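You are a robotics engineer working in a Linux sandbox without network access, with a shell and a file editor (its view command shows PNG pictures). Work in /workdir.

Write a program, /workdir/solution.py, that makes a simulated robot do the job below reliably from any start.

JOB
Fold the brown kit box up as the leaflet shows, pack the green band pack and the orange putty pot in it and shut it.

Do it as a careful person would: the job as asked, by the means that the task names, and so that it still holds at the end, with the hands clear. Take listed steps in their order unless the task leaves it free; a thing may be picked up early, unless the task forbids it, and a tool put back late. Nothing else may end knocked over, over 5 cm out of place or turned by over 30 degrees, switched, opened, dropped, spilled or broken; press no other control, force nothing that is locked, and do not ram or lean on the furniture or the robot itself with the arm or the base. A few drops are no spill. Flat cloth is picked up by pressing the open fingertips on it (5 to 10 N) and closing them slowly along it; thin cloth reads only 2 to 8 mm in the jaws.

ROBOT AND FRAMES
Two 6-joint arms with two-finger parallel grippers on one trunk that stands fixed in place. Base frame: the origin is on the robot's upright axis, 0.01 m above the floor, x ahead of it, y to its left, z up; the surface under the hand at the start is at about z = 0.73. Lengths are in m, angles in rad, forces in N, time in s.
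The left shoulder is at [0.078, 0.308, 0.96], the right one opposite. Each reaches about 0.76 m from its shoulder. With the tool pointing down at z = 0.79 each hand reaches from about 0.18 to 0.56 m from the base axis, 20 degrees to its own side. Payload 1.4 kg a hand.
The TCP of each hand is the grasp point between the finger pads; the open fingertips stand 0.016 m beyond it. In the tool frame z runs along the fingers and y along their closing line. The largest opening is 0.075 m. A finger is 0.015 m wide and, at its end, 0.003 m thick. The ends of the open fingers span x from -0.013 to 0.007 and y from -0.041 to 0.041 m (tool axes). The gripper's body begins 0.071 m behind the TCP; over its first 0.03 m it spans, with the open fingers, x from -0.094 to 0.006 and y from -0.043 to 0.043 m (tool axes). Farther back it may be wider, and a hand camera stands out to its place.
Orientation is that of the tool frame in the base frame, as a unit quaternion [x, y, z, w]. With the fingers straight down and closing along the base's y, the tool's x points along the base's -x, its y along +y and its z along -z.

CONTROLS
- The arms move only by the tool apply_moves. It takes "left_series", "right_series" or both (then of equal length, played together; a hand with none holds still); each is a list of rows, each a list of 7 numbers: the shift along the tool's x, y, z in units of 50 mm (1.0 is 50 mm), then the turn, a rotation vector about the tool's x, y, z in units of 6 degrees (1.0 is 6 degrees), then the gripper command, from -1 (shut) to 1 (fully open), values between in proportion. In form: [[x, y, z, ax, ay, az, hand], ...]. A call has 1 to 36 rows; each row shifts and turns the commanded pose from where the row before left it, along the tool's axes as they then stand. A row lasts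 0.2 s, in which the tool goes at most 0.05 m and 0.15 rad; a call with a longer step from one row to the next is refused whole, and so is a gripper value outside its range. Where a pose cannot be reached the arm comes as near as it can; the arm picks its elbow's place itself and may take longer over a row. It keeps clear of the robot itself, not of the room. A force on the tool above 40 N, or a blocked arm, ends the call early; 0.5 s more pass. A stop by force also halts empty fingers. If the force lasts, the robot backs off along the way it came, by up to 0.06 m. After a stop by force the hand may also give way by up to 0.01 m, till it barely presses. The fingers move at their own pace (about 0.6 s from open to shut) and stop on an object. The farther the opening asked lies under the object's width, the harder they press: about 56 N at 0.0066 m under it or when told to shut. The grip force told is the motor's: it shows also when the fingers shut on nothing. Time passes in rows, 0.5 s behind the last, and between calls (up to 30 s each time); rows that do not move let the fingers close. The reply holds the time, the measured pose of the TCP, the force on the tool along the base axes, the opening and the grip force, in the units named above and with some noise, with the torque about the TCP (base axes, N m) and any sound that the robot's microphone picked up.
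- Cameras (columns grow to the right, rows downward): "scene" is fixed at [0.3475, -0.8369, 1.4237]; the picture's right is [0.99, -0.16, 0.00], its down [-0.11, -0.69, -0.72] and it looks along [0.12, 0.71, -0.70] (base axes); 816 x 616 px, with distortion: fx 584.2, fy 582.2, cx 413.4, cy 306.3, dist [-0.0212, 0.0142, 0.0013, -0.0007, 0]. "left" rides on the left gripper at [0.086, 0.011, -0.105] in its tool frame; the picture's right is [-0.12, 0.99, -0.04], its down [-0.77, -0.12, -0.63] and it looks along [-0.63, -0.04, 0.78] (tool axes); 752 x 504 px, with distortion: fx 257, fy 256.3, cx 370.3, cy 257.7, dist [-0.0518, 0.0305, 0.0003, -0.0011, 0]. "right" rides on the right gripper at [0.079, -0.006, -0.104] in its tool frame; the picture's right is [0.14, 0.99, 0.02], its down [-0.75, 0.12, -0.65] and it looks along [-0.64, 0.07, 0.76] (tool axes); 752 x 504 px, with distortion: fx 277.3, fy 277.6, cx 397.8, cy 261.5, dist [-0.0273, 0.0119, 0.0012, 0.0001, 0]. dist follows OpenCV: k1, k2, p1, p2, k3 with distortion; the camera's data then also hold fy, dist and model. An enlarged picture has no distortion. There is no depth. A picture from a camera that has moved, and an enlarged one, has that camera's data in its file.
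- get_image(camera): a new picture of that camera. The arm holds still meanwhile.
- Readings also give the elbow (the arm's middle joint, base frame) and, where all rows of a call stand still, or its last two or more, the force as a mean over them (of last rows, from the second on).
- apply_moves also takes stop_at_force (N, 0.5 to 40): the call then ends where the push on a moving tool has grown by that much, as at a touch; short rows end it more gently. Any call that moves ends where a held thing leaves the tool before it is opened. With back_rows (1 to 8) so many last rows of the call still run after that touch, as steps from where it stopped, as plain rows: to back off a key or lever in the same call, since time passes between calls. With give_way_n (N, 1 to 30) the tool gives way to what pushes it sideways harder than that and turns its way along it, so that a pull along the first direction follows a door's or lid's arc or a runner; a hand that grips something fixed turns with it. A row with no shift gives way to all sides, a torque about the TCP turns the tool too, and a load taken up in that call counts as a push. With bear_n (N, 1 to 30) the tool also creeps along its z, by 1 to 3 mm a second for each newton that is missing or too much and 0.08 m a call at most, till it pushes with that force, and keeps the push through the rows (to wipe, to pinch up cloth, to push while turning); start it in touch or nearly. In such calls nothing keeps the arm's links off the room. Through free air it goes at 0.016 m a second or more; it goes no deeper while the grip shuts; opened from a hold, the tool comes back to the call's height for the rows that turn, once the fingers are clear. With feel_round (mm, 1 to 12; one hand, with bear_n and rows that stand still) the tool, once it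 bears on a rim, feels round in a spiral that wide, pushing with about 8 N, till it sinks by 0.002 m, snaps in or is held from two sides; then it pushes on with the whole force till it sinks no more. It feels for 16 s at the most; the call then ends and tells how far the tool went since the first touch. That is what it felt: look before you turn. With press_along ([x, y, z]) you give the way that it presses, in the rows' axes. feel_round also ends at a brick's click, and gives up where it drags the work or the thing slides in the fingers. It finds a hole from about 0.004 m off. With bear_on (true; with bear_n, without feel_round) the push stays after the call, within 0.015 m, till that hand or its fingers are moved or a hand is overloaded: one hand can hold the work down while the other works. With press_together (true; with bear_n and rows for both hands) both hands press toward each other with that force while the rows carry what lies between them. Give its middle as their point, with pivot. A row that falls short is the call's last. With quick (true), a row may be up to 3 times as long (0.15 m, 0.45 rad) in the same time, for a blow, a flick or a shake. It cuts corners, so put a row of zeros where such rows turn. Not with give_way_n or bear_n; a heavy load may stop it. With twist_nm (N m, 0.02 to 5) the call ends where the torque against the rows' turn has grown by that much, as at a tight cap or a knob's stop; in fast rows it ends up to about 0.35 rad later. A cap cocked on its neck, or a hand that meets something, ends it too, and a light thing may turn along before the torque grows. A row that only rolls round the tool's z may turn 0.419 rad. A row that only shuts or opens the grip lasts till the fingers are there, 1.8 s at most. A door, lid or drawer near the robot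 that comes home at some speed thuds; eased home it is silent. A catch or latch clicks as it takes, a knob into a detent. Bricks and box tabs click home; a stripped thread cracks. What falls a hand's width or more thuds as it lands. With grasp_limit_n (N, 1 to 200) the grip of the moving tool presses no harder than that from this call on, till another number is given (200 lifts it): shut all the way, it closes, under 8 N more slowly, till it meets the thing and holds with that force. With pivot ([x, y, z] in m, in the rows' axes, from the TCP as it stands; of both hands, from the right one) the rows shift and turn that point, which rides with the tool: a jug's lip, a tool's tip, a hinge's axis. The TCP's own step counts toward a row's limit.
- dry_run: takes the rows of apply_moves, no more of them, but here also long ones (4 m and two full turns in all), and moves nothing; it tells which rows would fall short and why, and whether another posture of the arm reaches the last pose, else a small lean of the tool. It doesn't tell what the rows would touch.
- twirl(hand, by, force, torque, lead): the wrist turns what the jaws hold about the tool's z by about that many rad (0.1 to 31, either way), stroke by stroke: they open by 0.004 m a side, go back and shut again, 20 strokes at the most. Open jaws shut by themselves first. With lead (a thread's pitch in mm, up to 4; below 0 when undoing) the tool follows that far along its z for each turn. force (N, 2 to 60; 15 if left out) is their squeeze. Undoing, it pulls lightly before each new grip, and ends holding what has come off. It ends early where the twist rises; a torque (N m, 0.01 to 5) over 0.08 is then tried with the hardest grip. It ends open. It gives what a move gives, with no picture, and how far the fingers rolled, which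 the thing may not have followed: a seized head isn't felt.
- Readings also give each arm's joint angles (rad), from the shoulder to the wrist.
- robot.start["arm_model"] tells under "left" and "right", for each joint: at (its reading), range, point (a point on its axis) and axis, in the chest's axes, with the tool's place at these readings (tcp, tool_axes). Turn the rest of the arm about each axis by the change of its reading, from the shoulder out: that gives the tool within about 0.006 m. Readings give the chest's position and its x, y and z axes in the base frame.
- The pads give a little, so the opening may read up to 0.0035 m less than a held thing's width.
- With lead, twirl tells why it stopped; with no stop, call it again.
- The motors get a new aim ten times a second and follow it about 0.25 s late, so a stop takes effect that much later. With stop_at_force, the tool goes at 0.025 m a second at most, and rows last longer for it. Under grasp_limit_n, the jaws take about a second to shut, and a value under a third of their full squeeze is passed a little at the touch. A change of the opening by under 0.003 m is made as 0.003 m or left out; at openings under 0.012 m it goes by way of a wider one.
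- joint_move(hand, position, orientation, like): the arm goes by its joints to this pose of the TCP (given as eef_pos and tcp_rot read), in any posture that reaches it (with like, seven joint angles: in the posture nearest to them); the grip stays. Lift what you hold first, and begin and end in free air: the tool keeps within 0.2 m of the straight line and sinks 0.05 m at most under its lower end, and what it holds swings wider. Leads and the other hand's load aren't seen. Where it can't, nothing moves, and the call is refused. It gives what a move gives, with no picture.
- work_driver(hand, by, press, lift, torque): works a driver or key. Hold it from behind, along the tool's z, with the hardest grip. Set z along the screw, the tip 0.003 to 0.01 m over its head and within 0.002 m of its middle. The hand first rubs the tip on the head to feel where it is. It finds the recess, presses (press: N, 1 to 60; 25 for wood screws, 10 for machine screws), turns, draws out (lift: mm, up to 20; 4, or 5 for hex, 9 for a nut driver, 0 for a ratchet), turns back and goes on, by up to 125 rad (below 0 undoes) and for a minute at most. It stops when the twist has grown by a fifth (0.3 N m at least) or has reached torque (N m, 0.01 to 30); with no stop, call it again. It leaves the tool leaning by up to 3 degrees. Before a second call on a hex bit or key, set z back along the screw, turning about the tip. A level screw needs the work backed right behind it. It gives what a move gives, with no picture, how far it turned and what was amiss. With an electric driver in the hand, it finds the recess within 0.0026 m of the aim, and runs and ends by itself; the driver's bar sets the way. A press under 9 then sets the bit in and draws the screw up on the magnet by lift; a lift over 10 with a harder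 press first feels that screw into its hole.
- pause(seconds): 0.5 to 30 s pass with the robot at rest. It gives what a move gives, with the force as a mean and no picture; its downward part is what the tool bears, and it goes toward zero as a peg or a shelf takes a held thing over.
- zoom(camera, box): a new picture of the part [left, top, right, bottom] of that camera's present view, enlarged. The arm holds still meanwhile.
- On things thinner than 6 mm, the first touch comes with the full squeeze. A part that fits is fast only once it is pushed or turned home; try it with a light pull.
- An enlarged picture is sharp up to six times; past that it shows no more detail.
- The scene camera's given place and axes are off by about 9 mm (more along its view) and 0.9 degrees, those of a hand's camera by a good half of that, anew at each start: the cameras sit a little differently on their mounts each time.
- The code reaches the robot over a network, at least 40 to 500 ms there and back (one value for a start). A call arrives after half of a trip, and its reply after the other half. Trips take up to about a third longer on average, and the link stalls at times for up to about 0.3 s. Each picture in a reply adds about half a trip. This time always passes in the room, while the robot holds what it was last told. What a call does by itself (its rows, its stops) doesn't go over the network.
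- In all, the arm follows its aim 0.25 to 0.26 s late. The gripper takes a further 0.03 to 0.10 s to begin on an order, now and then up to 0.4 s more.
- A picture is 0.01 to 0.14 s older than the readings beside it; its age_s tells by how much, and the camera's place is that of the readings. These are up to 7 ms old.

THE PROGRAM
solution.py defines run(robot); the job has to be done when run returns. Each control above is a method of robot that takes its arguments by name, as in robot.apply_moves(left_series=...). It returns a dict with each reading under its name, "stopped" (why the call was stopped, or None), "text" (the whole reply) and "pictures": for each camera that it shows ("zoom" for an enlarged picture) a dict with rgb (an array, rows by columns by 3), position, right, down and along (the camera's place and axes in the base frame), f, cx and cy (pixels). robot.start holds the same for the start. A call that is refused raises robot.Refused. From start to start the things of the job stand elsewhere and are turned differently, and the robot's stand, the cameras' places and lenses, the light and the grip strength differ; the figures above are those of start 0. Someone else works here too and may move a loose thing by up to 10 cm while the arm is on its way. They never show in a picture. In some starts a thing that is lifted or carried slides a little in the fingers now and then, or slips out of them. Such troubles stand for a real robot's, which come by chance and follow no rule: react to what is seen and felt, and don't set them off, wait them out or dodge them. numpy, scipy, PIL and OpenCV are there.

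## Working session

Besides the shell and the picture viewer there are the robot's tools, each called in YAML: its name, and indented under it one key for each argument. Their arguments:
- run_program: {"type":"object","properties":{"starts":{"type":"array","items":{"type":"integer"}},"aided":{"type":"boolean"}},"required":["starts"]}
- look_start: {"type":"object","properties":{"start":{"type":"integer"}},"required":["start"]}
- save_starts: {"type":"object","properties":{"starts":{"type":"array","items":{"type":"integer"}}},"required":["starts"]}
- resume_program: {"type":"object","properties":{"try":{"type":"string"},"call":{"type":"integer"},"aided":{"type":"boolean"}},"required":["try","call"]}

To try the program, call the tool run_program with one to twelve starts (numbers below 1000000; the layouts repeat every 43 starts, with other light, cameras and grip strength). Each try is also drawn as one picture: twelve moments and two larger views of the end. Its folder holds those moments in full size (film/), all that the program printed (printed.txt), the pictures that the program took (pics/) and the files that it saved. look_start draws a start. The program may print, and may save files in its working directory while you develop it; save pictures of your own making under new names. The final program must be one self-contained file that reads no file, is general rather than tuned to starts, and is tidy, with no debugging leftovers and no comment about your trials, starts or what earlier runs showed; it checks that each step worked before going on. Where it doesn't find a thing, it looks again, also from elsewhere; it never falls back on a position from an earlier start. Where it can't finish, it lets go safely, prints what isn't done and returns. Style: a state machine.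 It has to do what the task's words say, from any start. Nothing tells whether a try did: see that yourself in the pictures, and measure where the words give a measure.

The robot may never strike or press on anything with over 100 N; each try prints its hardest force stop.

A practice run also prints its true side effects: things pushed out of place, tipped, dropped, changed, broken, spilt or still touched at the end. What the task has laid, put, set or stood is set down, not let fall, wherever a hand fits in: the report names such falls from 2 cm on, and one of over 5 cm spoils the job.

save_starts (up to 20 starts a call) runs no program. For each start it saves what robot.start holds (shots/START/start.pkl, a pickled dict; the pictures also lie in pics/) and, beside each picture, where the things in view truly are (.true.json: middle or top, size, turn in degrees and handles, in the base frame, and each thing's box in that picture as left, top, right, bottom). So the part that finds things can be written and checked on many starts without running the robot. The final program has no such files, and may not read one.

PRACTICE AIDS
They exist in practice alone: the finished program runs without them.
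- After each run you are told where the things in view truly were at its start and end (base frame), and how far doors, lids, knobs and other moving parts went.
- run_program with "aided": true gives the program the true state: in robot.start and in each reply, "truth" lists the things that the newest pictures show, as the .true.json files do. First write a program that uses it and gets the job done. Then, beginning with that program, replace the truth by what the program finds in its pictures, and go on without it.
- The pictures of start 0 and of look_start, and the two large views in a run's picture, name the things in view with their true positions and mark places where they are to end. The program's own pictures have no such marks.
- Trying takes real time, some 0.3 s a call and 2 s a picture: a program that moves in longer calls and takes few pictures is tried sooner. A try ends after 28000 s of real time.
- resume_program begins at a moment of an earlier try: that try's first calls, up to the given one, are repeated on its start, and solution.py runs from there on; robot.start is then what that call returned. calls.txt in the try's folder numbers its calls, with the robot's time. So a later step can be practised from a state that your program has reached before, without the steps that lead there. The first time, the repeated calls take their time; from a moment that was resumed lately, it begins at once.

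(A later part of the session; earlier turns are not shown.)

run_program:
  starts: [63,95,111,53,44,50,55,47,49,60,62,45]
  aided: true

```text
start 63: the program ran to its end; ended at 1510 s after 715 calls; force stops 0; side effects: none; picture: runs/093_start63/film.png
truly, at the start (base frame, m): brown kit box middle [0.463, -0.063, 0.739], turned -180.0 degrees; green band pack middle [0.707, 0.067, 0.757], turned -116.0 degrees; brown kit box inside top [0.463, -0.065, 0.741], turned -180.0 degrees; orange putty pot middle [0.655, -0.039, 0.76], turned -157.0 degrees; blue plug middle [0.406, 0.475, 0.755], turned 83.0 degrees; red plug middle [0.403, 0.444, 0.755], turned -95.0 degrees; brown kit box right back ear middle [0.345, -0.171, 0.739], turned to 0.0 degrees (shut 90.0, open 0.0); black plug middle [0.4, 0.414, 0.755], turned 83.0 degrees; brown kit box right lid wing middle [0.355, -0.278, 0.739], turned to 0.0 degrees (shut 90.0, open 0.0); yellow plug middle [0.397, 0.383, 0.755], turned 83.0 degrees; brown kit box back wall middle [0.463, -0.171, 0.739], turned to -0.0 degrees (shut 90.0, open 0.0); brown kit box right side middle [0.345, -0.063, 0.739], turned to 0.0 degrees (shut 90.0, open 0.0); green plug middle [0.393, 0.352, 0.755], turned 84.0 degrees; brown kit box lid middle [0.463, -0.274, 0.739], turned to 0.0 degrees (shut 90.0, open 0.0); brown kit box lid flap middle [0.463, -0.373, 0.739], turned to 0.0 degrees (shut 90.0, open 0.0); brown kit box right front ear middle [0.345, 0.044, 0.739], turned to -0.0 degrees (shut 90.0, open 0.0)
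truly, at the end (base frame, m): brown kit box middle [0.389, -0.024, 0.739], turned -178.0 degrees; red plug middle [0.403, 0.444, 0.755], turned -95.0 degrees; blue plug middle [0.406, 0.475, 0.755], turned 83.0 degrees; blue shorts middle [0.443, -0.551, 0.771], its own corners (two of the hem, then the upper outer ends) [[0.393, -0.537, 0.739], [0.387, -0.656, 0.739], [0.494, -0.681, 0.743], [0.535, -0.535, 0.741]], the middle of its top edge [0.453, -0.631, 0.739], 19% lying open; suction unit middle [0.483, 0.254, 0.796], turned 174.0 degrees; blue lead middle [0.634, 0.452, 0.751]; red lead middle [0.631, 0.421, 0.751]
truly, parts that move: brown kit box right back ear turns from 90 (shut) to 0 (open) degrees: 0 at the start, -25.2 to 163.3 on the way, 90.6 at the end; brown kit box right lid wing turns from 90 (shut) to 0 (open) degrees: 0 at the start, 0 to 157.5 on the way, 92.1 at the end; brown kit box back wall turns from 90 (shut) to 0 (open) degrees: -0 at the start, -2.4 to 90.6 on the way, 87.9 at the end; brown kit box right side turns from 90 (shut) to 0 (open) degrees: 0 at the start, 0 to 145.3 on the way, 89.9 at the end; brown kit box lid turns from 90 (shut) to 0 (open) degrees: 0 at the start, -1.1 to 94.6 on the way, 94.6 at the end; brown kit box lid flap turns from 90 (shut) to 0 (open) degrees: 0 at the start, 0 to 124.7 on the way, 85.2 at the end; brown kit box right front ear turns from 90 (shut) to 0 (open) degrees: -0 at the start, -25.3 to 135 on the way, 89.6 at the end; brown kit box front wall turns from 90 (shut) to 0 (open) degrees: -0 at the start, -0 to 92.2 on the way, 89.5 at the end

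start 95: the program ran to its end; ended at 1952 s after 788 calls; force stops 0; side effects: none; picture: runs/093_start95/film.png
truly, at the start (base frame, m): brown kit box middle [0.403, -0.193, 0.737], turned -178.0 degrees; green band pack middle [0.657, 0.011, 0.755], turned -90.0 degrees; brown kit box inside top [0.403, -0.195, 0.739], turned -178.0 degrees; orange putty pot middle [0.635, -0.112, 0.758], turned -140.0 degrees; suction unit middle [0.397, 0.183, 0.794], turned 177.0 degrees; brown kit box right side middle [0.284, -0.197, 0.737], turned to 0.0 degrees (shut 90.0, open 0.0); brown kit box right back ear middle [0.288, -0.304, 0.737], turned to -0.0 degrees (shut 90.0, open 0.0); brown kit box back wall middle [0.406, -0.302, 0.737], turned to 0.0 degrees (shut 90.0, open 0.0); brown kit box inner wall middle [0.398, -0.026, 0.737], turned to -0.0 degrees (shut 90.0, open 0.0); brown kit box wall top middle [0.399, -0.055, 0.737], turned to 0.0 degrees (shut 90.0, open 0.0); brown kit box right front ear middle [0.282, -0.089, 0.737], turned to 0.0 degrees (shut 90.0, open 0.0); brown kit box front wall middle [0.4, -0.085, 0.737], turned to 0.0 degrees (shut 90.0, open 0.0); brown kit box right lid wing middle [0.301, -0.411, 0.738], turned to -0.0 degrees (shut 90.0, open 0.0); brown kit box lid middle [0.408, -0.404, 0.738], turned to 0.5 degrees (shut 90.0, open 0.0); green plug middle [0.303, 0.276, 0.753], turned 86.0 degrees; brown kit box left side middle [0.521, -0.19, 0.737], turned to -0.0 degrees (shut 90.0, open 0.0)
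truly, at the end (base frame, m): brown kit box middle [0.409, -0.001, 0.737], turned 178.0 degrees; green band pack middle [0.657, 0.011, 0.755], turned -90.0 degrees; brown kit box inside top [0.409, -0.003, 0.739], turned 178.0 degrees; orange putty pot middle [0.635, -0.112, 0.758], turned -140.0 degrees; blue plug middle [0.31, 0.4, 0.753], turned -86.0 degrees; brown kit box lid flap middle [0.399, -0.248, 0.858], turned to 70.5 degrees (shut 90.0, open 0.0); blue shorts middle [0.399, -0.622, 0.768], its own corners (two of the hem, then the upper outer ends) [[0.351, -0.604, 0.737], [0.345, -0.734, 0.737], [0.452, -0.753, 0.74], [0.492, -0.61, 0.739]], the middle of its top edge [0.408, -0.704, 0.737], 19% lying open; yellow plug middle [0.305, 0.307, 0.753], turned -92.0 degrees; green plug middle [0.303, 0.276, 0.753], turned 86.0 degrees; brown kit box right lid wing middle [0.316, -0.182, 0.808], turned to 94.2 degrees (shut 90.0, open 0.0); brown kit box lid middle [0.401, -0.195, 0.79], turned to 34.0 degrees (shut 90.0, open 0.0); blue lead middle [0.538, 0.387, 0.749]; suction unit middle [0.397, 0.183, 0.794], turned 177.0 degrees; red lead middle [0.537, 0.356, 0.749]; brown kit box left lid wing middle [0.485, -0.189, 0.807], turned to 100.0 degrees (shut 90.0, open 0.0); electrotherapy board middle [0.532, 0.265, 0.741], turned 177.0 degrees
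truly, parts that move: brown kit box right side turns from 90 (shut) to 0 (open) degrees: 0 at the start, 0 to 139.4 on the way, 82 at the end; brown kit box right back ear turns from 90 (shut) to 0 (open) degrees: -0 at the start, -9.9 to 162.7 on the way, 95.2 at the end; brown kit box back wall turns from 90 (shut) to 0 (open) degrees: 0 at the start, -2.1 to 17.6 on the way, 4.7 at the end; brown kit box inner wall turns from 90 (shut) to 0 (open) degrees: -0 at the start, -0 to 109.8 on the way, 59.4 at the end; brown kit box wall top turns from 90 (shut) to 0 (open) degrees: 0 at the start, -0.3 to 97.2 on the way, 50.1 at the end; brown kit box right front ear turns from 90 (shut) to 0 (open) degrees: 0 at the start, -9.9 to 131.2 on the way, 75.6 at the end; brown kit box front wall turns from 90 (shut) to 0 (open) degrees: 0 at the start, 0 to 93.5 on the way, 36 at the end; brown kit box right lid wing turns from 90 (shut) to 0 (open) degrees: -0 at the start, -0 to 162 on the way, 94.2 at the end
Not done: raising the back wall and the lid, and all that follows it (the back wall does not stay up).

start 111: the program ran to its end; ended at 2654 s after 1130 calls; force stops 0; side effects: none; picture: runs/093_start111/film.png
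truly, at the start (base frame, m): brown kit box middle [0.261, -0.173, 0.741], turned -174.0 degrees; green band pack middle [0.525, -0.002, 0.759], turned 107.0 degrees; brown kit box inside top [0.261, -0.175, 0.743], turned -174.0 degrees; orange putty pot middle [0.513, -0.126, 0.762], turned 170.0 degrees; brown kit box left back ear middle [0.39, -0.267, 0.741], turned to 0.0 degrees (shut 90.0, open 0.0); blue plug middle [0.211, 0.384, 0.757], turned 84.0 degrees; red plug middle [0.208, 0.353, 0.757], turned -94.0 degrees; brown kit box left lid wing middle [0.391, -0.375, 0.741], turned to 0.0 degrees (shut 90.0, open 0.0); black plug middle [0.206, 0.322, 0.757], turned 84.0 degrees; yellow plug middle [0.203, 0.291, 0.757], turned 84.0 degrees; blue lead middle [0.439, 0.363, 0.753]; red lead middle [0.436, 0.332, 0.753]; brown kit box back wall middle [0.273, -0.281, 0.741], turned to -0.0 degrees (shut 90.0, open 0.0); black lead middle [0.434, 0.3, 0.753]; green plug middle [0.2, 0.26, 0.757], turned 84.0 degrees; brown kit box lid middle [0.284, -0.383, 0.741], turned to 0.0 degrees (shut 90.0, open 0.0)
truly, at the end (base frame, m): brown kit box middle [0.385, -0.124, 0.741], turned -176.0 degrees; blue plug middle [0.211, 0.384, 0.757], turned 84.0 degrees; blue shorts middle [0.26, -0.642, 0.773], its own corners (two of the hem, then the upper outer ends) [[0.21, -0.629, 0.741], [0.205, -0.748, 0.741], [0.312, -0.771, 0.745], [0.351, -0.625, 0.743]], the middle of its top edge [0.271, -0.722, 0.741], 19% lying open; blue lead middle [0.439, 0.363, 0.753]; red lead middle [0.436, 0.332, 0.753]; brown kit box right back ear middle [0.327, -0.206, 0.768], turned to 89.5 degrees (shut 90.0, open 0.0); brown kit box back wall middle [0.39, -0.207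, 0.768], turned to 87.8 degrees (shut 90.0, open 0.0); suction unit middle [0.29, 0.163, 0.798], turned 175.0 degrees; electrotherapy board middle [0.428, 0.241, 0.745], turned 175.0 degrees; brown kit box right lid wing middle [0.299, -0.134, 0.771], turned to 91.7 degrees (shut 90.0, open 0.0); brown kit box right side middle [0.293, -0.13, 0.768], turned to 89.7 degrees (shut 90.0, open 0.0); brown kit box lid middle [0.385, -0.131, 0.791], turned to 94.7 degrees (shut 90.0, open 0.0)
truly, parts that move: brown kit box left back ear turns from 90 (shut) to 0 (open) degrees: 0 at the start, -14.2 to 164.5 on the way, 89.7 at the end; brown kit box left lid wing turns from 90 (shut) to 0 (open) degrees: 0 at the start, 0 to 152.5 on the way, 90.3 at the end; brown kit box back wall turns from 90 (shut) to 0 (open) degrees: -0 at the start, -1.5 to 90.5 on the way, 87.8 at the end; brown kit box lid turns from 90 (shut) to 0 (open) degrees: 0 at the start, -0.2 to 94.7 on the way, 94.7 at the end; brown kit box left side turns from 90 (shut) to 0 (open) degrees: 0 at the start, 0 to 141.5 on the way, 89.7 at the end; brown kit box lid flap turns from 90 (shut) to 0 (open) degrees: 0 at the start, 0 to 119.7 on the way, 85.1 at the end; brown kit box right lid wing turns from 90 (shut) to 0 (open) degrees: 0 at the start, 0 to 157.4 on the way, 91.7 at the end; brown kit box front wall turns from 90 (shut) to 0 (open) degrees: -0 at the start, -0 to 90.5 on the way, 89.5 at the end

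start 53: the program ran to its end; ended at 2241 s after 1011 calls; force stops 0; side effects: none; picture: runs/093_start53/film.png
truly, at the start (base frame, m): brown kit box middle [0.431, -0.194, 0.733], turned 175.0 degrees; green band pack middle [0.686, -0.003, 0.751], turned -87.0 degrees; brown kit box inside top [0.431, -0.195, 0.735], turned 175.0 degrees; orange putty pot middle [0.675, -0.12, 0.754], turned -61.0 degrees; brown kit box right back ear middle [0.303, -0.29, 0.733], turned to 0.0 degrees (shut 90.0, open 0.0); blue plug middle [0.317, 0.375, 0.749], turned 91.0 degrees; red plug middle [0.318, 0.344, 0.749], turned -87.0 degrees; brown kit box right side middle [0.313, -0.182, 0.733], turned to 0.0 degrees (shut 90.0, open 0.0); brown kit box back wall middle [0.421, -0.301, 0.733], turned to -0.0 degrees (shut 90.0, open 0.0); black plug middle [0.319, 0.313, 0.749], turned 91.0 degrees; brown kit box right lid wing middle [0.304, -0.397, 0.733], turned to 0.0 degrees (shut 90.0, open 0.0); yellow plug middle [0.32, 0.282, 0.749], turned 91.0 degrees; brown kit box lid middle [0.411, -0.404, 0.733], turned to 0.0 degrees (shut 90.0, open 0.0); blue lead middle [0.545, 0.383, 0.745]; red lead middle [0.547, 0.352, 0.745]; green plug middle [0.321, 0.252, 0.749], turned 92.0 degrees
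truly, at the end (base frame, m): brown kit box middle [0.397, -0.106, 0.733], turned 173.0 degrees; blue shorts middle [0.492, -0.636, 0.765], its own corners (two of the hem, then the upper outer ends) [[0.441, -0.629, 0.733], [0.451, -0.748, 0.733], [0.56, -0.758, 0.737], [0.581, -0.608, 0.735]], the middle of its top edge [0.513, -0.714, 0.733], 19% lying open; brown kit box right back ear middle [0.327, -0.176, 0.76], turned to 89.5 degrees (shut 90.0, open 0.0); blue lead middle [0.545, 0.383, 0.745]; brown kit box back wall middle [0.388, -0.188, 0.76], turned to 87.8 degrees (shut 90.0, open 0.0); red lead middle [0.547, 0.352, 0.745]; suction unit middle [0.422, 0.167, 0.79], turned -178.0 degrees; black lead middle [0.548, 0.32, 0.745]; yellow lead middle [0.549, 0.29, 0.745]; brown kit box lid middle [0.397, -0.113, 0.783], turned to 94.7 degrees (shut 90.0, open 0.0)
truly, parts that move: brown kit box right back ear turns from 90 (shut) to 0 (open) degrees: 0 at the start, -20.7 to 162.6 on the way, 89.5 at the end; brown kit box right side turns from 90 (shut) to 0 (open) degrees: 0 at the start, 0 to 143.7 on the way, 90.6 at the end; brown kit box back wall turns from 90 (shut) to 0 (open) degrees: -0 at the start, -1.8 to 90.9 on the way, 87.8 at the end; brown kit box right lid wing turns from 90 (shut) to 0 (open) degrees: 0 at the start, 0 to 160.4 on the way, 93.2 at the end; brown kit box lid turns from 90 (shut) to 0 (open) degrees: 0 at the start, -0.2 to 94.7 on the way, 94.7 at the end; brown kit box right front ear turns from 90 (shut) to 0 (open) degrees: -0 at the start, -20.7 to 121.5 on the way, 89.6 at the end; brown kit box left back ear turns from 90 (shut) to 0 (open) degrees: 0 at the start, -26.9 to 157.7 on the way, 89.5 at the end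; brown kit box front wall turns from 90 (shut) to 0 (open) degrees: -0 at the start, -0.2 to 93.9 on the way, 89.5 at the end

start 44: the program ran to its end; ended at 2117 s after 888 calls; force stops 1, the hardest at 40 N; side effects: none; picture: runs/093_start44/film.png
truly, at the start (base frame, m): brown kit box middle [0.369, -0.184, 0.733], turned 178.0 degrees; green band pack middle [0.562, 0.032, 0.75], turned 136.0 degrees; brown kit box inside top [0.369, -0.186, 0.735], turned 178.0 degrees; orange putty pot middle [0.577, -0.098, 0.753], turned 116.0 degrees; blue lead middle [0.471, 0.402, 0.744]; blue plug middle [0.243, 0.411, 0.748], turned 87.0 degrees; red lead middle [0.47, 0.371, 0.744]; red plug middle [0.241, 0.38, 0.748], turned -91.0 degrees; black lead middle [0.469, 0.339, 0.744]; yellow lead middle [0.468, 0.309, 0.744]; green lead middle [0.466, 0.278, 0.744]; electrotherapy board middle [0.466, 0.28, 0.736], turned 178.0 degrees; brown kit box right side middle [0.251, -0.18, 0.733], turned to 0.0 degrees (shut 90.0, open 0.0); brown kit box right back ear middle [0.247, -0.287, 0.733], turned to 0.0 degrees (shut 90.0, open 0.0); suction unit middle [0.333, 0.195, 0.79], turned 178.0 degrees; brown kit box right front ear middle [0.255, -0.072, 0.733], turned to -0.0 degrees (shut 90.0, open 0.0)
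truly, at the end (base frame, m): brown kit box middle [0.386, -0.098, 0.733], turned -177.0 degrees; brown kit box inside top [0.386, -0.1, 0.734], turned -177.0 degrees; blue plug middle [0.243, 0.411, 0.748], turned 87.0 degrees; red plug middle [0.241, 0.38, 0.748], turned -91.0 degrees; blue shorts middle [0.347, -0.616, 0.763], its own corners (two of the hem, then the upper outer ends) [[0.297, -0.596, 0.733], [0.296, -0.733, 0.733], [0.402, -0.749, 0.736], [0.44, -0.605, 0.735]], the middle of its top edge [0.358, -0.699, 0.733], 19% lying open; blue lead middle [0.471, 0.402, 0.744]; red lead middle [0.47, 0.371, 0.744]; suction unit middle [0.333, 0.195, 0.79], turned 178.0 degrees; electrotherapy board middle [0.466, 0.28, 0.736], turned 178.0 degrees; brown kit box right back ear middle [0.328, -0.18, 0.76], turned to 89.5 degrees (shut 90.0, open 0.0); brown kit box back wall middle [0.39, -0.181, 0.76], turned to 87.8 degrees (shut 90.0, open 0.0); brown kit box right lid wing middle [0.301, -0.107, 0.762], turned to 95.0 degrees (shut 90.0, open 0.0); brown kit box right side middle [0.294, -0.103, 0.76], turned to 90.0 degrees (shut 90.0, open 0.0)
truly, parts that move: brown kit box right side turns from 90 (shut) to 0 (open) degrees: 0 at the start, 0 to 146.1 on the way, 90 at the end; brown kit box right back ear turns from 90 (shut) to 0 (open) degrees: 0 at the start, -27.6 to 160 on the way, 89.5 at the end; brown kit box right front ear turns from 90 (shut) to 0 (open) degrees: -0 at the start, -27.6 to 139.9 on the way, 89.6 at the end; brown kit box back wall turns from 90 (shut) to 0 (open) degrees: 0.1 at the start, -1.2 to 90.7 on the way, 87.8 at the end; brown kit box front wall turns from 90 (shut) to 0 (open) degrees: -0 at the start,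 -0 to 92.6 on the way, 89.5 at the end; brown kit box wall top turns from 90 (shut) to 0 (open) degrees: 0 at the start, -0.3 to 85.4 on the way, 83 at the end; brown kit box inner wall turns from 90 (shut) to 0 (open) degrees: 0 at the start, 0 to 122.7 on the way, 96.1 at the end; brown kit box left side turns from 90 (shut) to 0 (open) degrees: 0 at the start, 0 to 144.2 on the way, 89.7 at the end

start 50: the program ran to its end; ended at 1489 s after 603 calls; force stops 0; side effects: none; picture: runs/093_start50/film.png
truly, at the start (base frame, m): brown kit box middle [0.295, -0.149, 0.747], turned 176.0 degrees; green band pack middle [0.514, 0.027, 0.764], turned 102.0 degrees; brown kit box inside top [0.295, -0.15, 0.748], turned 176.0 degrees; orange putty pot middle [0.531, -0.071, 0.767], turned 116.0 degrees; red plug middle [0.212, 0.418, 0.762], turned -95.0 degrees; black plug middle [0.208, 0.387, 0.762], turned 83.0 degrees; brown kit box left back ear middle [0.405, -0.264, 0.747], turned to -0.0 degrees (shut 90.0, open 0.0); blue plug middle [0.215, 0.449, 0.762], turned 83.0 degrees; yellow plug middle [0.205, 0.357, 0.762], turned 83.0 degrees; brown kit box left lid wing middle [0.388, -0.37, 0.747], turned to -0.0 degrees (shut 90.0, open 0.0); green plug middle [0.202, 0.326, 0.762], turned 83.0 degrees; suction unit middle [0.29, 0.227, 0.804], turned 174.0 degrees; brown kit box back wall middle [0.288, -0.257, 0.747], turned to 0.0 degrees (shut 90.0, open 0.0); red lead middle [0.439, 0.393, 0.758]; black lead middle [0.436, 0.362, 0.758]; brown kit box lid middle [0.281, -0.359, 0.747], turned to 0.5 degrees (shut 90.0, open 0.0)
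truly, at the end (base frame, m): brown kit box middle [0.455, 0.092, 0.825], turned -177.0 degrees; green band pack middle [0.518, 0.029, 0.764], turned 101.0 degrees; orange putty pot middle [0.532, -0.07, 0.767], turned 114.0 degrees; blue shorts middle [0.257, -0.577, 0.777], its own corners (two of the hem, then the upper outer ends) [[0.21, -0.55, 0.746], [0.189, -0.686, 0.747], [0.291, -0.716, 0.75], [0.349, -0.579, 0.748]], the middle of its top edge [0.254, -0.659, 0.747], 19% lying open; suction unit middle [0.29, 0.227, 0.804], turned 174.0 degrees; electrotherapy board middle [0.429, 0.302, 0.75], turned 174.0 degrees; brown kit box right front ear middle [0.387, 0.157, 0.869], turned to 89.6 degrees (shut 90.0, open 0.0); brown kit box front wall middle [0.449, 0.163, 0.872], turned to 89.5 degrees (shut 90.0, open 0.0); brown kit box inner wall middle [0.45, 0.156, 0.871], turned to 95.3 degrees (shut 90.0, open 0.0); brown kit box lid flap middle [0.473, -0.209, 0.755], turned to 0.6 degrees (shut 90.0, open 0.0); brown kit box right side middle [0.362, 0.08, 0.846], turned to 88.9 degrees (shut 90.0, open 0.0); muscle stimulator middle [0.548, 0.199, 0.804], turned 174.0 degrees; brown kit box right lid wing middle [0.36, -0.122, 0.769], turned to -0.3 degrees (shut 90.0, open 0.0)
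truly, parts that move: brown kit box left back ear turns from 90 (shut) to 0 (open) degrees: -0 at the start, -12.8 to 167 on the way, 96.1 at the end; brown kit box left lid wing turns from 90 (shut) to 0 (open) degrees: -0 at the start, -0 to 0.7 on the way, 0.7 at the end; brown kit box back wall turns from 90 (shut) to 0 (open) degrees: 0 at the start, -9.3 to 1.8 on the way, 1.8 at the end; brown kit box lid turns from 90 (shut) to 0 (open) degrees: 0.5 at the start, -4.5 to 1.6 on the way, 1.6 at the end; brown kit box left side turns from 90 (shut) to 0 (open) degrees: -0 at the start, -0 to 140.8 on the way, 89.2 at the end; brown kit box lid flap turns from 90 (shut) to 0 (open) degrees: 0.1 at the start, -4.2 to 2.2 on the way, 0.6 at the end; brown kit box front wall turns from 90 (shut) to 0 (open) degrees: 0 at the start, -0.7 to 92.5 on the way, 89.5 at the end; brown kit box right side turns from 90 (shut) to 0 (open) degrees: 0 at the start, 0 to 143.6 on the way, 88.9 at the end
Not done: creasing the lid's wings and flap, and all that follows it (the box does not look as expected).

start 55: the program ran to its end; ended at 2320 s after 808 calls; force stops 0; side effects: none; picture: runs/093_start55/film.png
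truly, at the start (base frame, m): brown kit box middle [0.48, -0.078, 0.748], turned -152.0 degrees; green band pack middle [0.686, 0.11, 0.766], turned -92.0 degrees; brown kit box inside top [0.481, -0.08, 0.75], turned -152.0 degrees; orange putty pot middle [0.701, 0.01, 0.769], turned 167.0 degrees; blue plug middle [0.334, 0.462, 0.764], turned 92.0 degrees; red plug middle [0.335, 0.431, 0.764], turned -86.0 degrees; black plug middle [0.337, 0.4, 0.764], turned 92.0 degrees; yellow plug middle [0.339, 0.369, 0.764], turned 92.0 degrees; green plug middle [0.34, 0.338, 0.764], turned 93.0 degrees; suction unit middle [0.444, 0.255, 0.805], turned -177.0 degrees; blue shorts middle [0.53, -0.546, 0.779], its own corners (two of the hem, then the upper outer ends) [[0.479, -0.54, 0.748], [0.492, -0.659, 0.748], [0.6, -0.666, 0.752], [0.618, -0.516, 0.75]], the middle of its top edge [0.553, -0.624, 0.748], 19% lying open; blue lead middle [0.562, 0.474, 0.759]; red lead middle [0.564, 0.443, 0.759]; brown kit box right lid wing middle [0.486, -0.318, 0.748], turned to 0.0 degrees (shut 90.0, open 0.0); black lead middle [0.566, 0.411, 0.759]; yellow lead middle [0.568, 0.381, 0.759]
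truly, at the end (base frame, m): brown kit box middle [0.399, 0.009, 0.748], turned -176.0 degrees; green band pack middle [0.367, 0.023, 0.759], turned 89.0 degrees; orange putty pot middle [0.701, 0.01, 0.769], turned 167.0 degrees; blue plug middle [0.334, 0.462, 0.764], turned 92.0 degrees; red plug middle [0.335, 0.431, 0.764], turned -86.0 degrees; black plug middle [0.337, 0.4, 0.764], turned 92.0 degrees; brown kit box lid flap middle [0.411, -0.167, 0.937], turned to 68.2 degrees (shut 90.0, open 0.0); blue shorts middle [0.53, -0.546, 0.779], its own corners (two of the hem, then the upper outer ends) [[0.479, -0.54, 0.748], [0.492, -0.659, 0.748], [0.6, -0.666, 0.752], [0.618, -0.516, 0.75]], the middle of its top edge [0.553, -0.624, 0.748], 19% lying open; suction unit middle [0.444, 0.255, 0.805], turned -177.0 degrees; brown kit box right lid wing middle [0.322, -0.136, 0.865], turned to 92.0 degrees (shut 90.0, open 0.0); brown kit box lid middle [0.409, -0.146, 0.852], turned to 19.6 degrees (shut 90.0, open 0.0); blue lead middle [0.562, 0.474, 0.759]; red lead middle [0.564, 0.443, 0.759]; black lead middle [0.566, 0.411, 0.759]; electrotherapy board middle [0.569, 0.352, 0.752], turned -177.0 degrees; brown kit box left lid wing middle [0.494, -0.124, 0.865], turned to 93.4 degrees (shut 90.0, open 0.0)
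truly, parts that move: brown kit box right lid wing turns from 90 (shut) to 0 (open) degrees: 0 at the start, 0 to 156.9 on the way, 92 at the end; brown kit box right back ear turns from 90 (shut) to 0 (open) degrees: 0 at the start, -27.9 to 159.2 on the way, 92.4 at the end; brown kit box back wall turns from 90 (shut) to 0 (open) degrees: -0 at the start, -2 to 90.5 on the way, 43.1 at the end; brown kit box right side turns from 90 (shut) to 0 (open) degrees: 0 at the start, 0 to 146.4 on the way, 90 at the end; brown kit box front wall turns from 90 (shut) to 0 (open) degrees: -0 at the start, -0 to 92.4 on the way, 89.5 at the end; brown kit box left side turns from 90 (shut) to 0 (open) degrees: 0 at the start, 0 to 142.9 on the way, 88.8 at the end; brown kit box wall top turns from 90 (shut) to 0 (open) degrees: -0 at the start, -0.3 to 92.1 on the way, 81.6 at the end; brown kit box right front ear turns from 90 (shut) to 0 (open) degrees: -0 at the start, -27.9 to 136.9 on the way, 89.6 at the end
Not done: packing the band pack and the putty pot, and all that follows it (the hands have no room for the next step).

start 47: the program ran to its end; ended at 1912 s after 866 calls; force stops 0; side effects: none; picture: runs/093_start47/film.png
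truly, at the start (base frame, m): brown kit box middle [0.43, -0.198, 0.741], turned -163.0 degrees; green band pack middle [0.607, 0.01, 0.759], turned -83.0 degrees; brown kit box inside top [0.43, -0.2, 0.743], turned -163.0 degrees; orange putty pot middle [0.64, -0.081, 0.762], turned -60.0 degrees; blue plug middle [0.235, 0.346, 0.757], turned 92.0 degrees; red plug middle [0.237, 0.315, 0.757], turned -86.0 degrees; black plug middle [0.238, 0.284, 0.757], turned 92.0 degrees; yellow plug middle [0.24, 0.253, 0.757], turned 92.0 degrees; blue lead middle [0.463, 0.359, 0.753]; green plug middle [0.242, 0.222, 0.757], turned 93.0 degrees; red lead middle [0.465, 0.328, 0.753]; brown kit box right lid wing middle [0.392, -0.435, 0.741], turned to 0.0 degrees (shut 90.0, open 0.0); black lead middle [0.467, 0.296, 0.753]; brown kit box right back ear middle [0.35, -0.336, 0.741], turned to 0.0 degrees (shut 90.0, open 0.0); yellow lead middle [0.469, 0.266, 0.753]; suction unit middle [0.346, 0.14, 0.798], turned -177.0 degrees
truly, at the end (base frame, m): brown kit box middle [0.397, -0.145, 0.741], turned -178.0 degrees; brown kit box inside top [0.397, -0.146, 0.743], turned -178.0 degrees; blue plug middle [0.235, 0.346, 0.757], turned 92.0 degrees; red plug middle [0.237, 0.315, 0.757], turned -86.0 degrees; black plug middle [0.238, 0.284, 0.757], turned 92.0 degrees; brown kit box right back ear middle [0.339, -0.226, 0.768], turned to 89.5 degrees (shut 90.0, open 0.0); blue lead middle [0.463, 0.359, 0.753]; blue shorts middle [0.436, -0.661, 0.772], its own corners (two of the hem, then the upper outer ends) [[0.384, -0.655, 0.741], [0.398, -0.774, 0.741], [0.506, -0.781, 0.745], [0.523, -0.63, 0.743]], the middle of its top edge [0.458, -0.738, 0.741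], 19% lying open; red lead middle [0.465, 0.328, 0.753]; brown kit box back wall middle [0.401, -0.227, 0.768], turned to 87.8 degrees (shut 90.0, open 0.0); black lead middle [0.467, 0.296, 0.753]; brown kit box right lid wing middle [0.312, -0.153, 0.77], turned to 94.7 degrees (shut 90.0, open 0.0); brown kit box left back ear middle [0.463, -0.221, 0.768], turned to 89.6 degrees (shut 90.0, open 0.0); brown kit box right side middle [0.306, -0.149, 0.768], turned to 90.1 degrees (shut 90.0, open 0.0); brown kit box lid middle [0.398, -0.152, 0.791], turned to 94.7 degrees (shut 90.0, open 0.0); suction unit middle [0.346, 0.14, 0.798], turned -177.0 degrees
truly, parts that move: brown kit box right lid wing turns from 90 (shut) to 0 (open) degrees: 0 at the start, 0 to 162.4 on the way, 94.7 at the end; brown kit box right back ear turns from 90 (shut) to 0 (open) degrees: 0 at the start, -27.9 to 162.8 on the way, 89.5 at the end; brown kit box right side turns from 90 (shut) to 0 (open) degrees: 0 at the start, 0 to 146.5 on the way, 90.1 at the end; brown kit box back wall turns from 90 (shut) to 0 (open) degrees: -0 at the start, -1.3 to 90.6 on the way, 87.8 at the end; brown kit box left side turns from 90 (shut) to 0 (open) degrees: 0 at the start, 0 to 143.7 on the way, 89.7 at the end; brown kit box front wall turns from 90 (shut) to 0 (open) degrees: -0 at the start, -0 to 93.2 on the way, 89.5 at the end; brown kit box wall top turns from 90 (shut) to 0 (open) degrees: -0 at the start, -0.1 to 89 on the way, 86.3 at the end; brown kit box left back ear turns from 90 (shut) to 0 (open) degrees: 0 at the start, -20.7 to 162.9 on the way, 89.6 at the end

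start 49: the program ran to its end; ended at 1525 s after 739 calls; force stops 1, the hardest at 42 N; side effects: none; picture: runs/093_start49/film.png
truly, at the start (base frame, m): brown kit box middle [0.45, -0.13, 0.74], turned 175.0 degrees; green band pack middle [0.682, 0.009, 0.757], turned 100.0 degrees; brown kit box inside top [0.45, -0.132, 0.741], turned 175.0 degrees; orange putty pot middle [0.656, -0.105, 0.76], turned -60.0 degrees; brown kit box right back ear middle [0.324, -0.228, 0.74], turned to 0.0 degrees (shut 90.0, open 0.0); blue plug middle [0.287, 0.394, 0.755], turned 91.0 degrees; red plug middle [0.289, 0.363, 0.755], turned -86.0 degrees; black plug middle [0.29, 0.332, 0.755], turned 92.0 degrees; brown kit box right side middle [0.332, -0.121, 0.74], turned to 0.0 degrees (shut 90.0, open 0.0); brown kit box back wall middle [0.442, -0.238, 0.74], turned to -0.0 degrees (shut 90.0, open 0.0); brown kit box right lid wing middle [0.326, -0.335, 0.74], turned to 0.0 degrees (shut 90.0, open 0.0); yellow plug middle [0.291, 0.301, 0.755], turned 91.0 degrees; green plug middle [0.293, 0.27, 0.755], turned 92.0 degrees; brown kit box lid middle [0.434, -0.34, 0.74], turned to 0.0 degrees (shut 90.0, open 0.0); brown kit box right front ear middle [0.341, -0.013, 0.74], turned to -0.0 degrees (shut 90.0, open 0.0); suction unit middle [0.395, 0.186, 0.797], turned -178.0 degrees
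truly, at the end (base frame, m): brown kit box middle [0.386, -0.041, 0.74], turned -176.0 degrees; green band pack middle [0.682, 0.009, 0.757], turned 100.0 degrees; brown kit box inside top [0.386, -0.043, 0.741], turned -176.0 degrees; orange putty pot middle [0.656, -0.105, 0.76], turned -60.0 degrees; blue plug middle [0.287, 0.394, 0.755], turned 92.0 degrees; red plug middle [0.289, 0.363, 0.755], turned -87.0 degrees; brown kit box lid flap middle [0.399, -0.248, 0.889], turned to 71.5 degrees (shut 90.0, open 0.0); brown kit box right lid wing middle [0.311, -0.209, 0.823], turned to 93.9 degrees (shut 90.0, open 0.0); blue shorts middle [0.473, -0.616, 0.771], its own corners (two of the hem, then the upper outer ends) [[0.422, -0.61, 0.74], [0.434, -0.728, 0.74], [0.543, -0.737, 0.743], [0.562, -0.586, 0.742]], the middle of its top edge [0.495, -0.694, 0.74], 19% lying open; blue lead middle [0.516, 0.404, 0.751]; brown kit box lid middle [0.397, -0.218, 0.809], turned to 49.3 degrees (shut 90.0, open 0.0); red lead middle [0.517, 0.372, 0.751]; suction unit middle [0.395, 0.186, 0.797], turned -178.0 degrees; brown kit box left lid wing middle [0.48, -0.198, 0.823], turned to 100.2 degrees (shut 90.0, open 0.0); electrotherapy board middle [0.521, 0.282, 0.743], turned -178.0 degrees; brown kit box right back ear middle [0.328, -0.121, 0.767], turned to 94.2 degrees (shut 90.0, open 0.0)
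truly, parts that move: brown kit box right back ear turns from 90 (shut) to 0 (open) degrees: 0 at the start, -25.2 to 161.3 on the way, 94.2 at the end; brown kit box right side turns from 90 (shut) to 0 (open) degrees: 0 at the start, 0 to 145.3 on the way, 89.7 at the end; brown kit box back wall turns from 90 (shut) to 0 (open) degrees: -0 at the start, -2.2 to 22.1 on the way, 7.5 at the end; brown kit box right lid wing turns from 90 (shut) to 0 (open) degrees: 0 at the start, 0 to 161.2 on the way, 93.9 at the end; brown kit box lid turns from 90 (shut) to 0 (open) degrees: 0 at the start, -1.2 to 93.3 on the way, 49.3 at the end; brown kit box right front ear turns from 90 (shut) to 0 (open) degrees: -0 at the start, -25.2 to 133.9 on the way, 89.6 at the end; brown kit box left back ear turns from 90 (shut) to 0 (open) degrees: 0 at the start, -12.9 to 163.8 on the way, 95.4 at the end; brown kit box front wall turns from 90 (shut) to 0 (open) degrees: -0 at the start, -0 to 92.5 on the way, 89.6 at the end
Not done: raising the back wall and the lid, and all that follows it (the back wall does not stay up).

start 60: the program ran to its end; ended at 1554 s after 706 calls; force stops 0; side effects: none; picture: runs/093_start60/film.png
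truly, at the start (base frame, m): brown kit box middle [0.291, -0.082, 0.741], turned 160.0 degrees; green band pack middle [0.578, 0.037, 0.759], turned -101.0 degrees; brown kit box inside top [0.291, -0.084, 0.743], turned 160.0 degrees; orange putty pot middle [0.548, -0.053, 0.762], turned 44.0 degrees; brown kit box left back ear middle [0.366, -0.223, 0.741], turned to 0.0 degrees (shut 90.0, open 0.0); brown kit box left side middle [0.403, -0.122, 0.741], turned to -0.0 degrees (shut 90.0, open 0.0); suction unit middle [0.326, 0.251, 0.798], turned 176.0 degrees; brown kit box inner wall middle [0.347, 0.076, 0.741], turned to -0.0 degrees (shut 90.0, open 0.0); brown kit box back wall middle [0.255, -0.184, 0.741], turned to -0.0 degrees (shut 90.0, open 0.0); brown kit box wall top middle [0.337, 0.048, 0.741], turned to -0.0 degrees (shut 90.0, open 0.0); brown kit box left lid wing middle [0.321, -0.32, 0.741], turned to 0.0 degrees (shut 90.0, open 0.0); brown kit box front wall middle [0.327, 0.02, 0.741], turned to -0.0 degrees (shut 90.0, open 0.0); brown kit box right front ear middle [0.216, 0.059, 0.741], turned to -0.0 degrees (shut 90.0, open 0.0); brown kit box lid middle [0.221, -0.281, 0.741], turned to -0.0 degrees (shut 90.0, open 0.0); brown kit box left front ear middle [0.438, -0.02, 0.741], turned to -0.0 degrees (shut 90.0, open 0.0); brown kit box right side middle [0.18, -0.043, 0.741], turned to -0.0 degrees (shut 90.0, open 0.0)
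truly, at the end (base frame, m): brown kit box middle [0.394, -0.027, 0.741], turned -176.0 degrees; brown kit box inside top [0.394, -0.028, 0.743], turned -176.0 degrees; blue shorts middle [0.319, -0.555, 0.773], its own corners (two of the hem, then the upper outer ends) [[0.269, -0.543, 0.741], [0.268, -0.663, 0.741], [0.375, -0.683, 0.745], [0.41, -0.535, 0.743]], the middle of its top edge [0.332, -0.635, 0.741], 19% lying open; suction unit middle [0.326, 0.251, 0.798], turned 176.0 degrees; electrotherapy board middle [0.461, 0.332, 0.745], turned 176.0 degrees; muscle stimulator middle [0.585, 0.234, 0.798], turned 176.0 degrees
truly, parts that move: brown kit box left back ear turns from 90 (shut) to 0 (open) degrees: 0 at the start, -13.7 to 159.6 on the way, 89.6 at the end; brown kit box left side turns from 90 (shut) to 0 (open) degrees: -0 at the start, -0 to 141.3 on the way, 89.7 at the end; brown kit box inner wall turns from 90 (shut) to 0 (open) degrees: -0 at the start, -0 to 122.6 on the way, 91.4 at the end; brown kit box back wall turns from 90 (shut) to 0 (open) degrees: -0 at the start, -1 to 90.7 on the way, 87.8 at the end; brown kit box wall top turns from 90 (shut) to 0 (open) degrees: -0 at the start, -0 to 89.7 on the way, 87.9 at the end; brown kit box left lid wing turns from 90 (shut) to 0 (open) degrees: 0 at the start, 0 to 157.6 on the way, 92.6 at the end; brown kit box front wall turns from 90 (shut) to 0 (open) degrees: -0 at the start, -0 to 92.9 on the way, 89.5 at the end; brown kit box right front ear turns from 90 (shut) to 0 (open) degrees: -0 at the start, -9.3 to 130.9 on the way, 89.6 at the end

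start 62: the program ran to its end; ended at 1404 s after 710 calls; force stops 0; side effects: none; picture: runs/093_start62/film.png
truly, at the start (base frame, m): brown kit box middle [0.326, -0.054, 0.747], turned -175.0 degrees; green band pack middle [0.555, 0.123, 0.765], turned -98.0 degrees; brown kit box inside top [0.326, -0.055, 0.749], turned -175.0 degrees; orange putty pot middle [0.537, 0.02, 0.768], turned 139.0 degrees; suction unit middle [0.289, 0.276, 0.804], turned -175.0 degrees; brown kit box left lid wing middle [0.45, -0.259, 0.747], turned to 0.0 degrees (shut 90.0, open 0.0); brown kit box lid middle [0.343, -0.264, 0.747], turned to 0.0 degrees (shut 90.0, open 0.0); brown kit box inner wall middle [0.313, 0.113, 0.747], turned to -0.0 degrees (shut 90.0, open 0.0); brown kit box lid flap middle [0.35, -0.362, 0.747], turned to 0.0 degrees (shut 90.0, open 0.0); brown kit box wall top middle [0.315, 0.084, 0.747], turned to -0.0 degrees (shut 90.0, open 0.0); brown kit box front wall middle [0.318, 0.054, 0.747], turned to -0.0 degrees (shut 90.0, open 0.0); brown kit box left front ear middle [0.435, 0.063, 0.747], turned to -0.0 degrees (shut 90.0, open 0.0); brown kit box back wall middle [0.335, -0.162, 0.747], turned to -0.0 degrees (shut 90.0, open 0.0); brown kit box left back ear middle [0.452, -0.152, 0.747], turned to 0.0 degrees (shut 90.0, open 0.0); brown kit box right lid wing middle [0.236, -0.276, 0.747], turned to 0.0 degrees (shut 90.0, open 0.0); muscle stimulator middle [0.548, 0.298, 0.804], turned -175.0 degrees
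truly, at the end (base frame, m): brown kit box middle [0.396, 0.002, 0.747], turned -177.0 degrees; blue lead middle [0.399, 0.499, 0.759]; red lead middle [0.402, 0.467, 0.759]; black lead middle [0.406, 0.436, 0.759]; blue shorts middle [0.403, -0.522, 0.779], its own corners (two of the hem, then the upper outer ends) [[0.351, -0.518, 0.747], [0.368, -0.636, 0.747], [0.477, -0.64, 0.751], [0.49, -0.489, 0.749]], the middle of its top edge [0.428, -0.599, 0.747], 19% lying open; suction unit middle [0.289, 0.276, 0.804], turned -175.0 degrees; yellow lead middle [0.408, 0.406, 0.759]; green lead middle [0.41, 0.375, 0.759]; electrotherapy board middle [0.41, 0.377, 0.751], turned -175.0 degrees; muscle stimulator middle [0.548, 0.298, 0.804], turned -175.0 degrees; yellow plug middle [0.636, 0.426, 0.763], turned -85.0 degrees; green plug middle [0.638, 0.395, 0.763], turned -85.0 degrees
truly, parts that move: brown kit box left lid wing turns from 90 (shut) to 0 (open) degrees: 0 at the start, 0 to 164.9 on the way, 97.8 at the end; brown kit box lid turns from 90 (shut) to 0 (open) degrees: 0 at the start, -0.2 to 94.6 on the way, 94.6 at the end; brown kit box inner wall turns from 90 (shut) to 0 (open) degrees: -0 at the start, -0 to 122.5 on the way, 90.6 at the end; brown kit box lid flap turns from 90 (shut) to 0 (open) degrees: 0 at the start, 0 to 124 on the way, 85.2 at the end; brown kit box wall top turns from 90 (shut) to 0 (open) degrees: -0 at the start, -0.3 to 89.8 on the way, 88.6 at the end; brown kit box front wall turns from 90 (shut) to 0 (open) degrees: -0 at the start, -0 to 93.3 on the way, 89.5 at the end; brown kit box left front ear turns from 90 (shut) to 0 (open) degrees: -0 at the start, -22.5 to 137.3 on the way, 89.6 at the end; brown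 kit box back wall turns from 90 (shut) to 0 (open) degrees: -0 at the start, -1.4 to 90.7 on the way, 87.9 at the end

start 45: the program ran to its end; ended at 1764 s after 784 calls; force stops 0; side effects: none; picture: runs/093_start45/film.png
truly, at the start (base frame, m): brown kit box middle [0.436, -0.22, 0.749], turned -158.0 degrees; green band pack middle [0.61, 0.029, 0.767], turned -65.0 degrees; brown kit box inside top [0.436, -0.222, 0.751], turned -158.0 degrees; orange putty pot middle [0.621, -0.087, 0.77], turned -177.0 degrees; blue plug middle [0.227, 0.376, 0.765], turned 93.0 degrees; red plug middle [0.229, 0.345, 0.765], turned -85.0 degrees; brown kit box right side middle [0.326, -0.264, 0.749], turned to 0.0 degrees (shut 90.0, open 0.0); black plug middle [0.231, 0.314, 0.765], turned 93.0 degrees; brown kit box right front ear middle [0.286, -0.164, 0.749], turned to 0.3 degrees (shut 90.0, open 0.0); yellow plug middle [0.233, 0.283, 0.765], turned 93.0 degrees; brown kit box right back ear middle [0.366, -0.364, 0.75], turned to 0.3 degrees (shut 90.0, open 0.0); brown kit box front wall middle [0.396, -0.12, 0.749], turned to 0.1 degrees (shut 90.0, open 0.0); brown kit box back wall middle [0.476, -0.321, 0.75], turned to 0.3 degrees (shut 90.0, open 0.0); green plug middle [0.235, 0.253, 0.765], turned 93.0 degrees; blue lead middle [0.455, 0.391, 0.76]; brown kit box wall top middle [0.384, -0.092, 0.749], turned to 0.0 degrees (shut 90.0, open 0.0)
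truly, at the end (base frame, m): brown kit box middle [0.395, -0.088, 0.749], turned -176.0 degrees; blue shorts middle [0.433, -0.627, 0.78], its own corners (two of the hem, then the upper outer ends) [[0.384, -0.622, 0.749], [0.397, -0.743, 0.749], [0.506, -0.748, 0.753], [0.522, -0.598, 0.751]], the middle of its top edge [0.457, -0.706, 0.749], 19% lying open; suction unit middle [0.339, 0.171, 0.806], turned -176.0 degrees; brown kit box right back ear middle [0.339, -0.171, 0.776], turned to 89.4 degrees (shut 90.0, open 0.0); electrotherapy board middle [0.463, 0.269, 0.753], turned -176.0 degrees; brown kit box back wall middle [0.402, -0.171, 0.776], turned to 87.4 degrees (shut 90.0, open 0.0); brown kit box left back ear middle [0.463, -0.161, 0.776], turned to 89.8 degrees (shut 90.0, open 0.0); brown kit box right lid wing middle [0.312, -0.098, 0.787], turned to 99.1 degrees (shut 90.0, open 0.0); brown kit box right side middle [0.304, -0.095, 0.776], turned to 89.6 degrees (shut 90.0, open 0.0); brown kit box lid middle [0.396, -0.096, 0.807], turned to 88.8 degrees (shut 90.0, open 0.0)
truly, parts that move: brown kit box right side turns from 90 (shut) to 0 (open) degrees: 0 at the start, 0 to 147.2 on the way, 89.6 at the end; brown kit box right front ear turns from 90 (shut) to 0 (open) degrees: 0.3 at the start, -29.3 to 122.7 on the way, 89.6 at the end; brown kit box right back ear turns from 90 (shut) to 0 (open) degrees: 0.3 at the start, -29.3 to 160.1 on the way, 89.4 at the end; brown kit box front wall turns from 90 (shut) to 0 (open) degrees: 0.1 at the start, -0 to 93.2 on the way, 89.5 at the end; brown kit box back wall turns from 90 (shut) to 0 (open) degrees: 0.3 at the start, -1.6 to 90.6 on the way, 87.4 at the end; brown kit box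 wall top turns from 90 (shut) to 0 (open) degrees: 0 at the start, -0.4 to 97.3 on the way, 93.9 at the end; brown kit box inner wall turns from 90 (shut) to 0 (open) degrees: 0 at the start, 0 to 110.5 on the way, 85.4 at the end; brown kit box left side turns from 90 (shut) to 0 (open) degrees: -0 at the start, -0 to 142 on the way, 89.7 at the end
```

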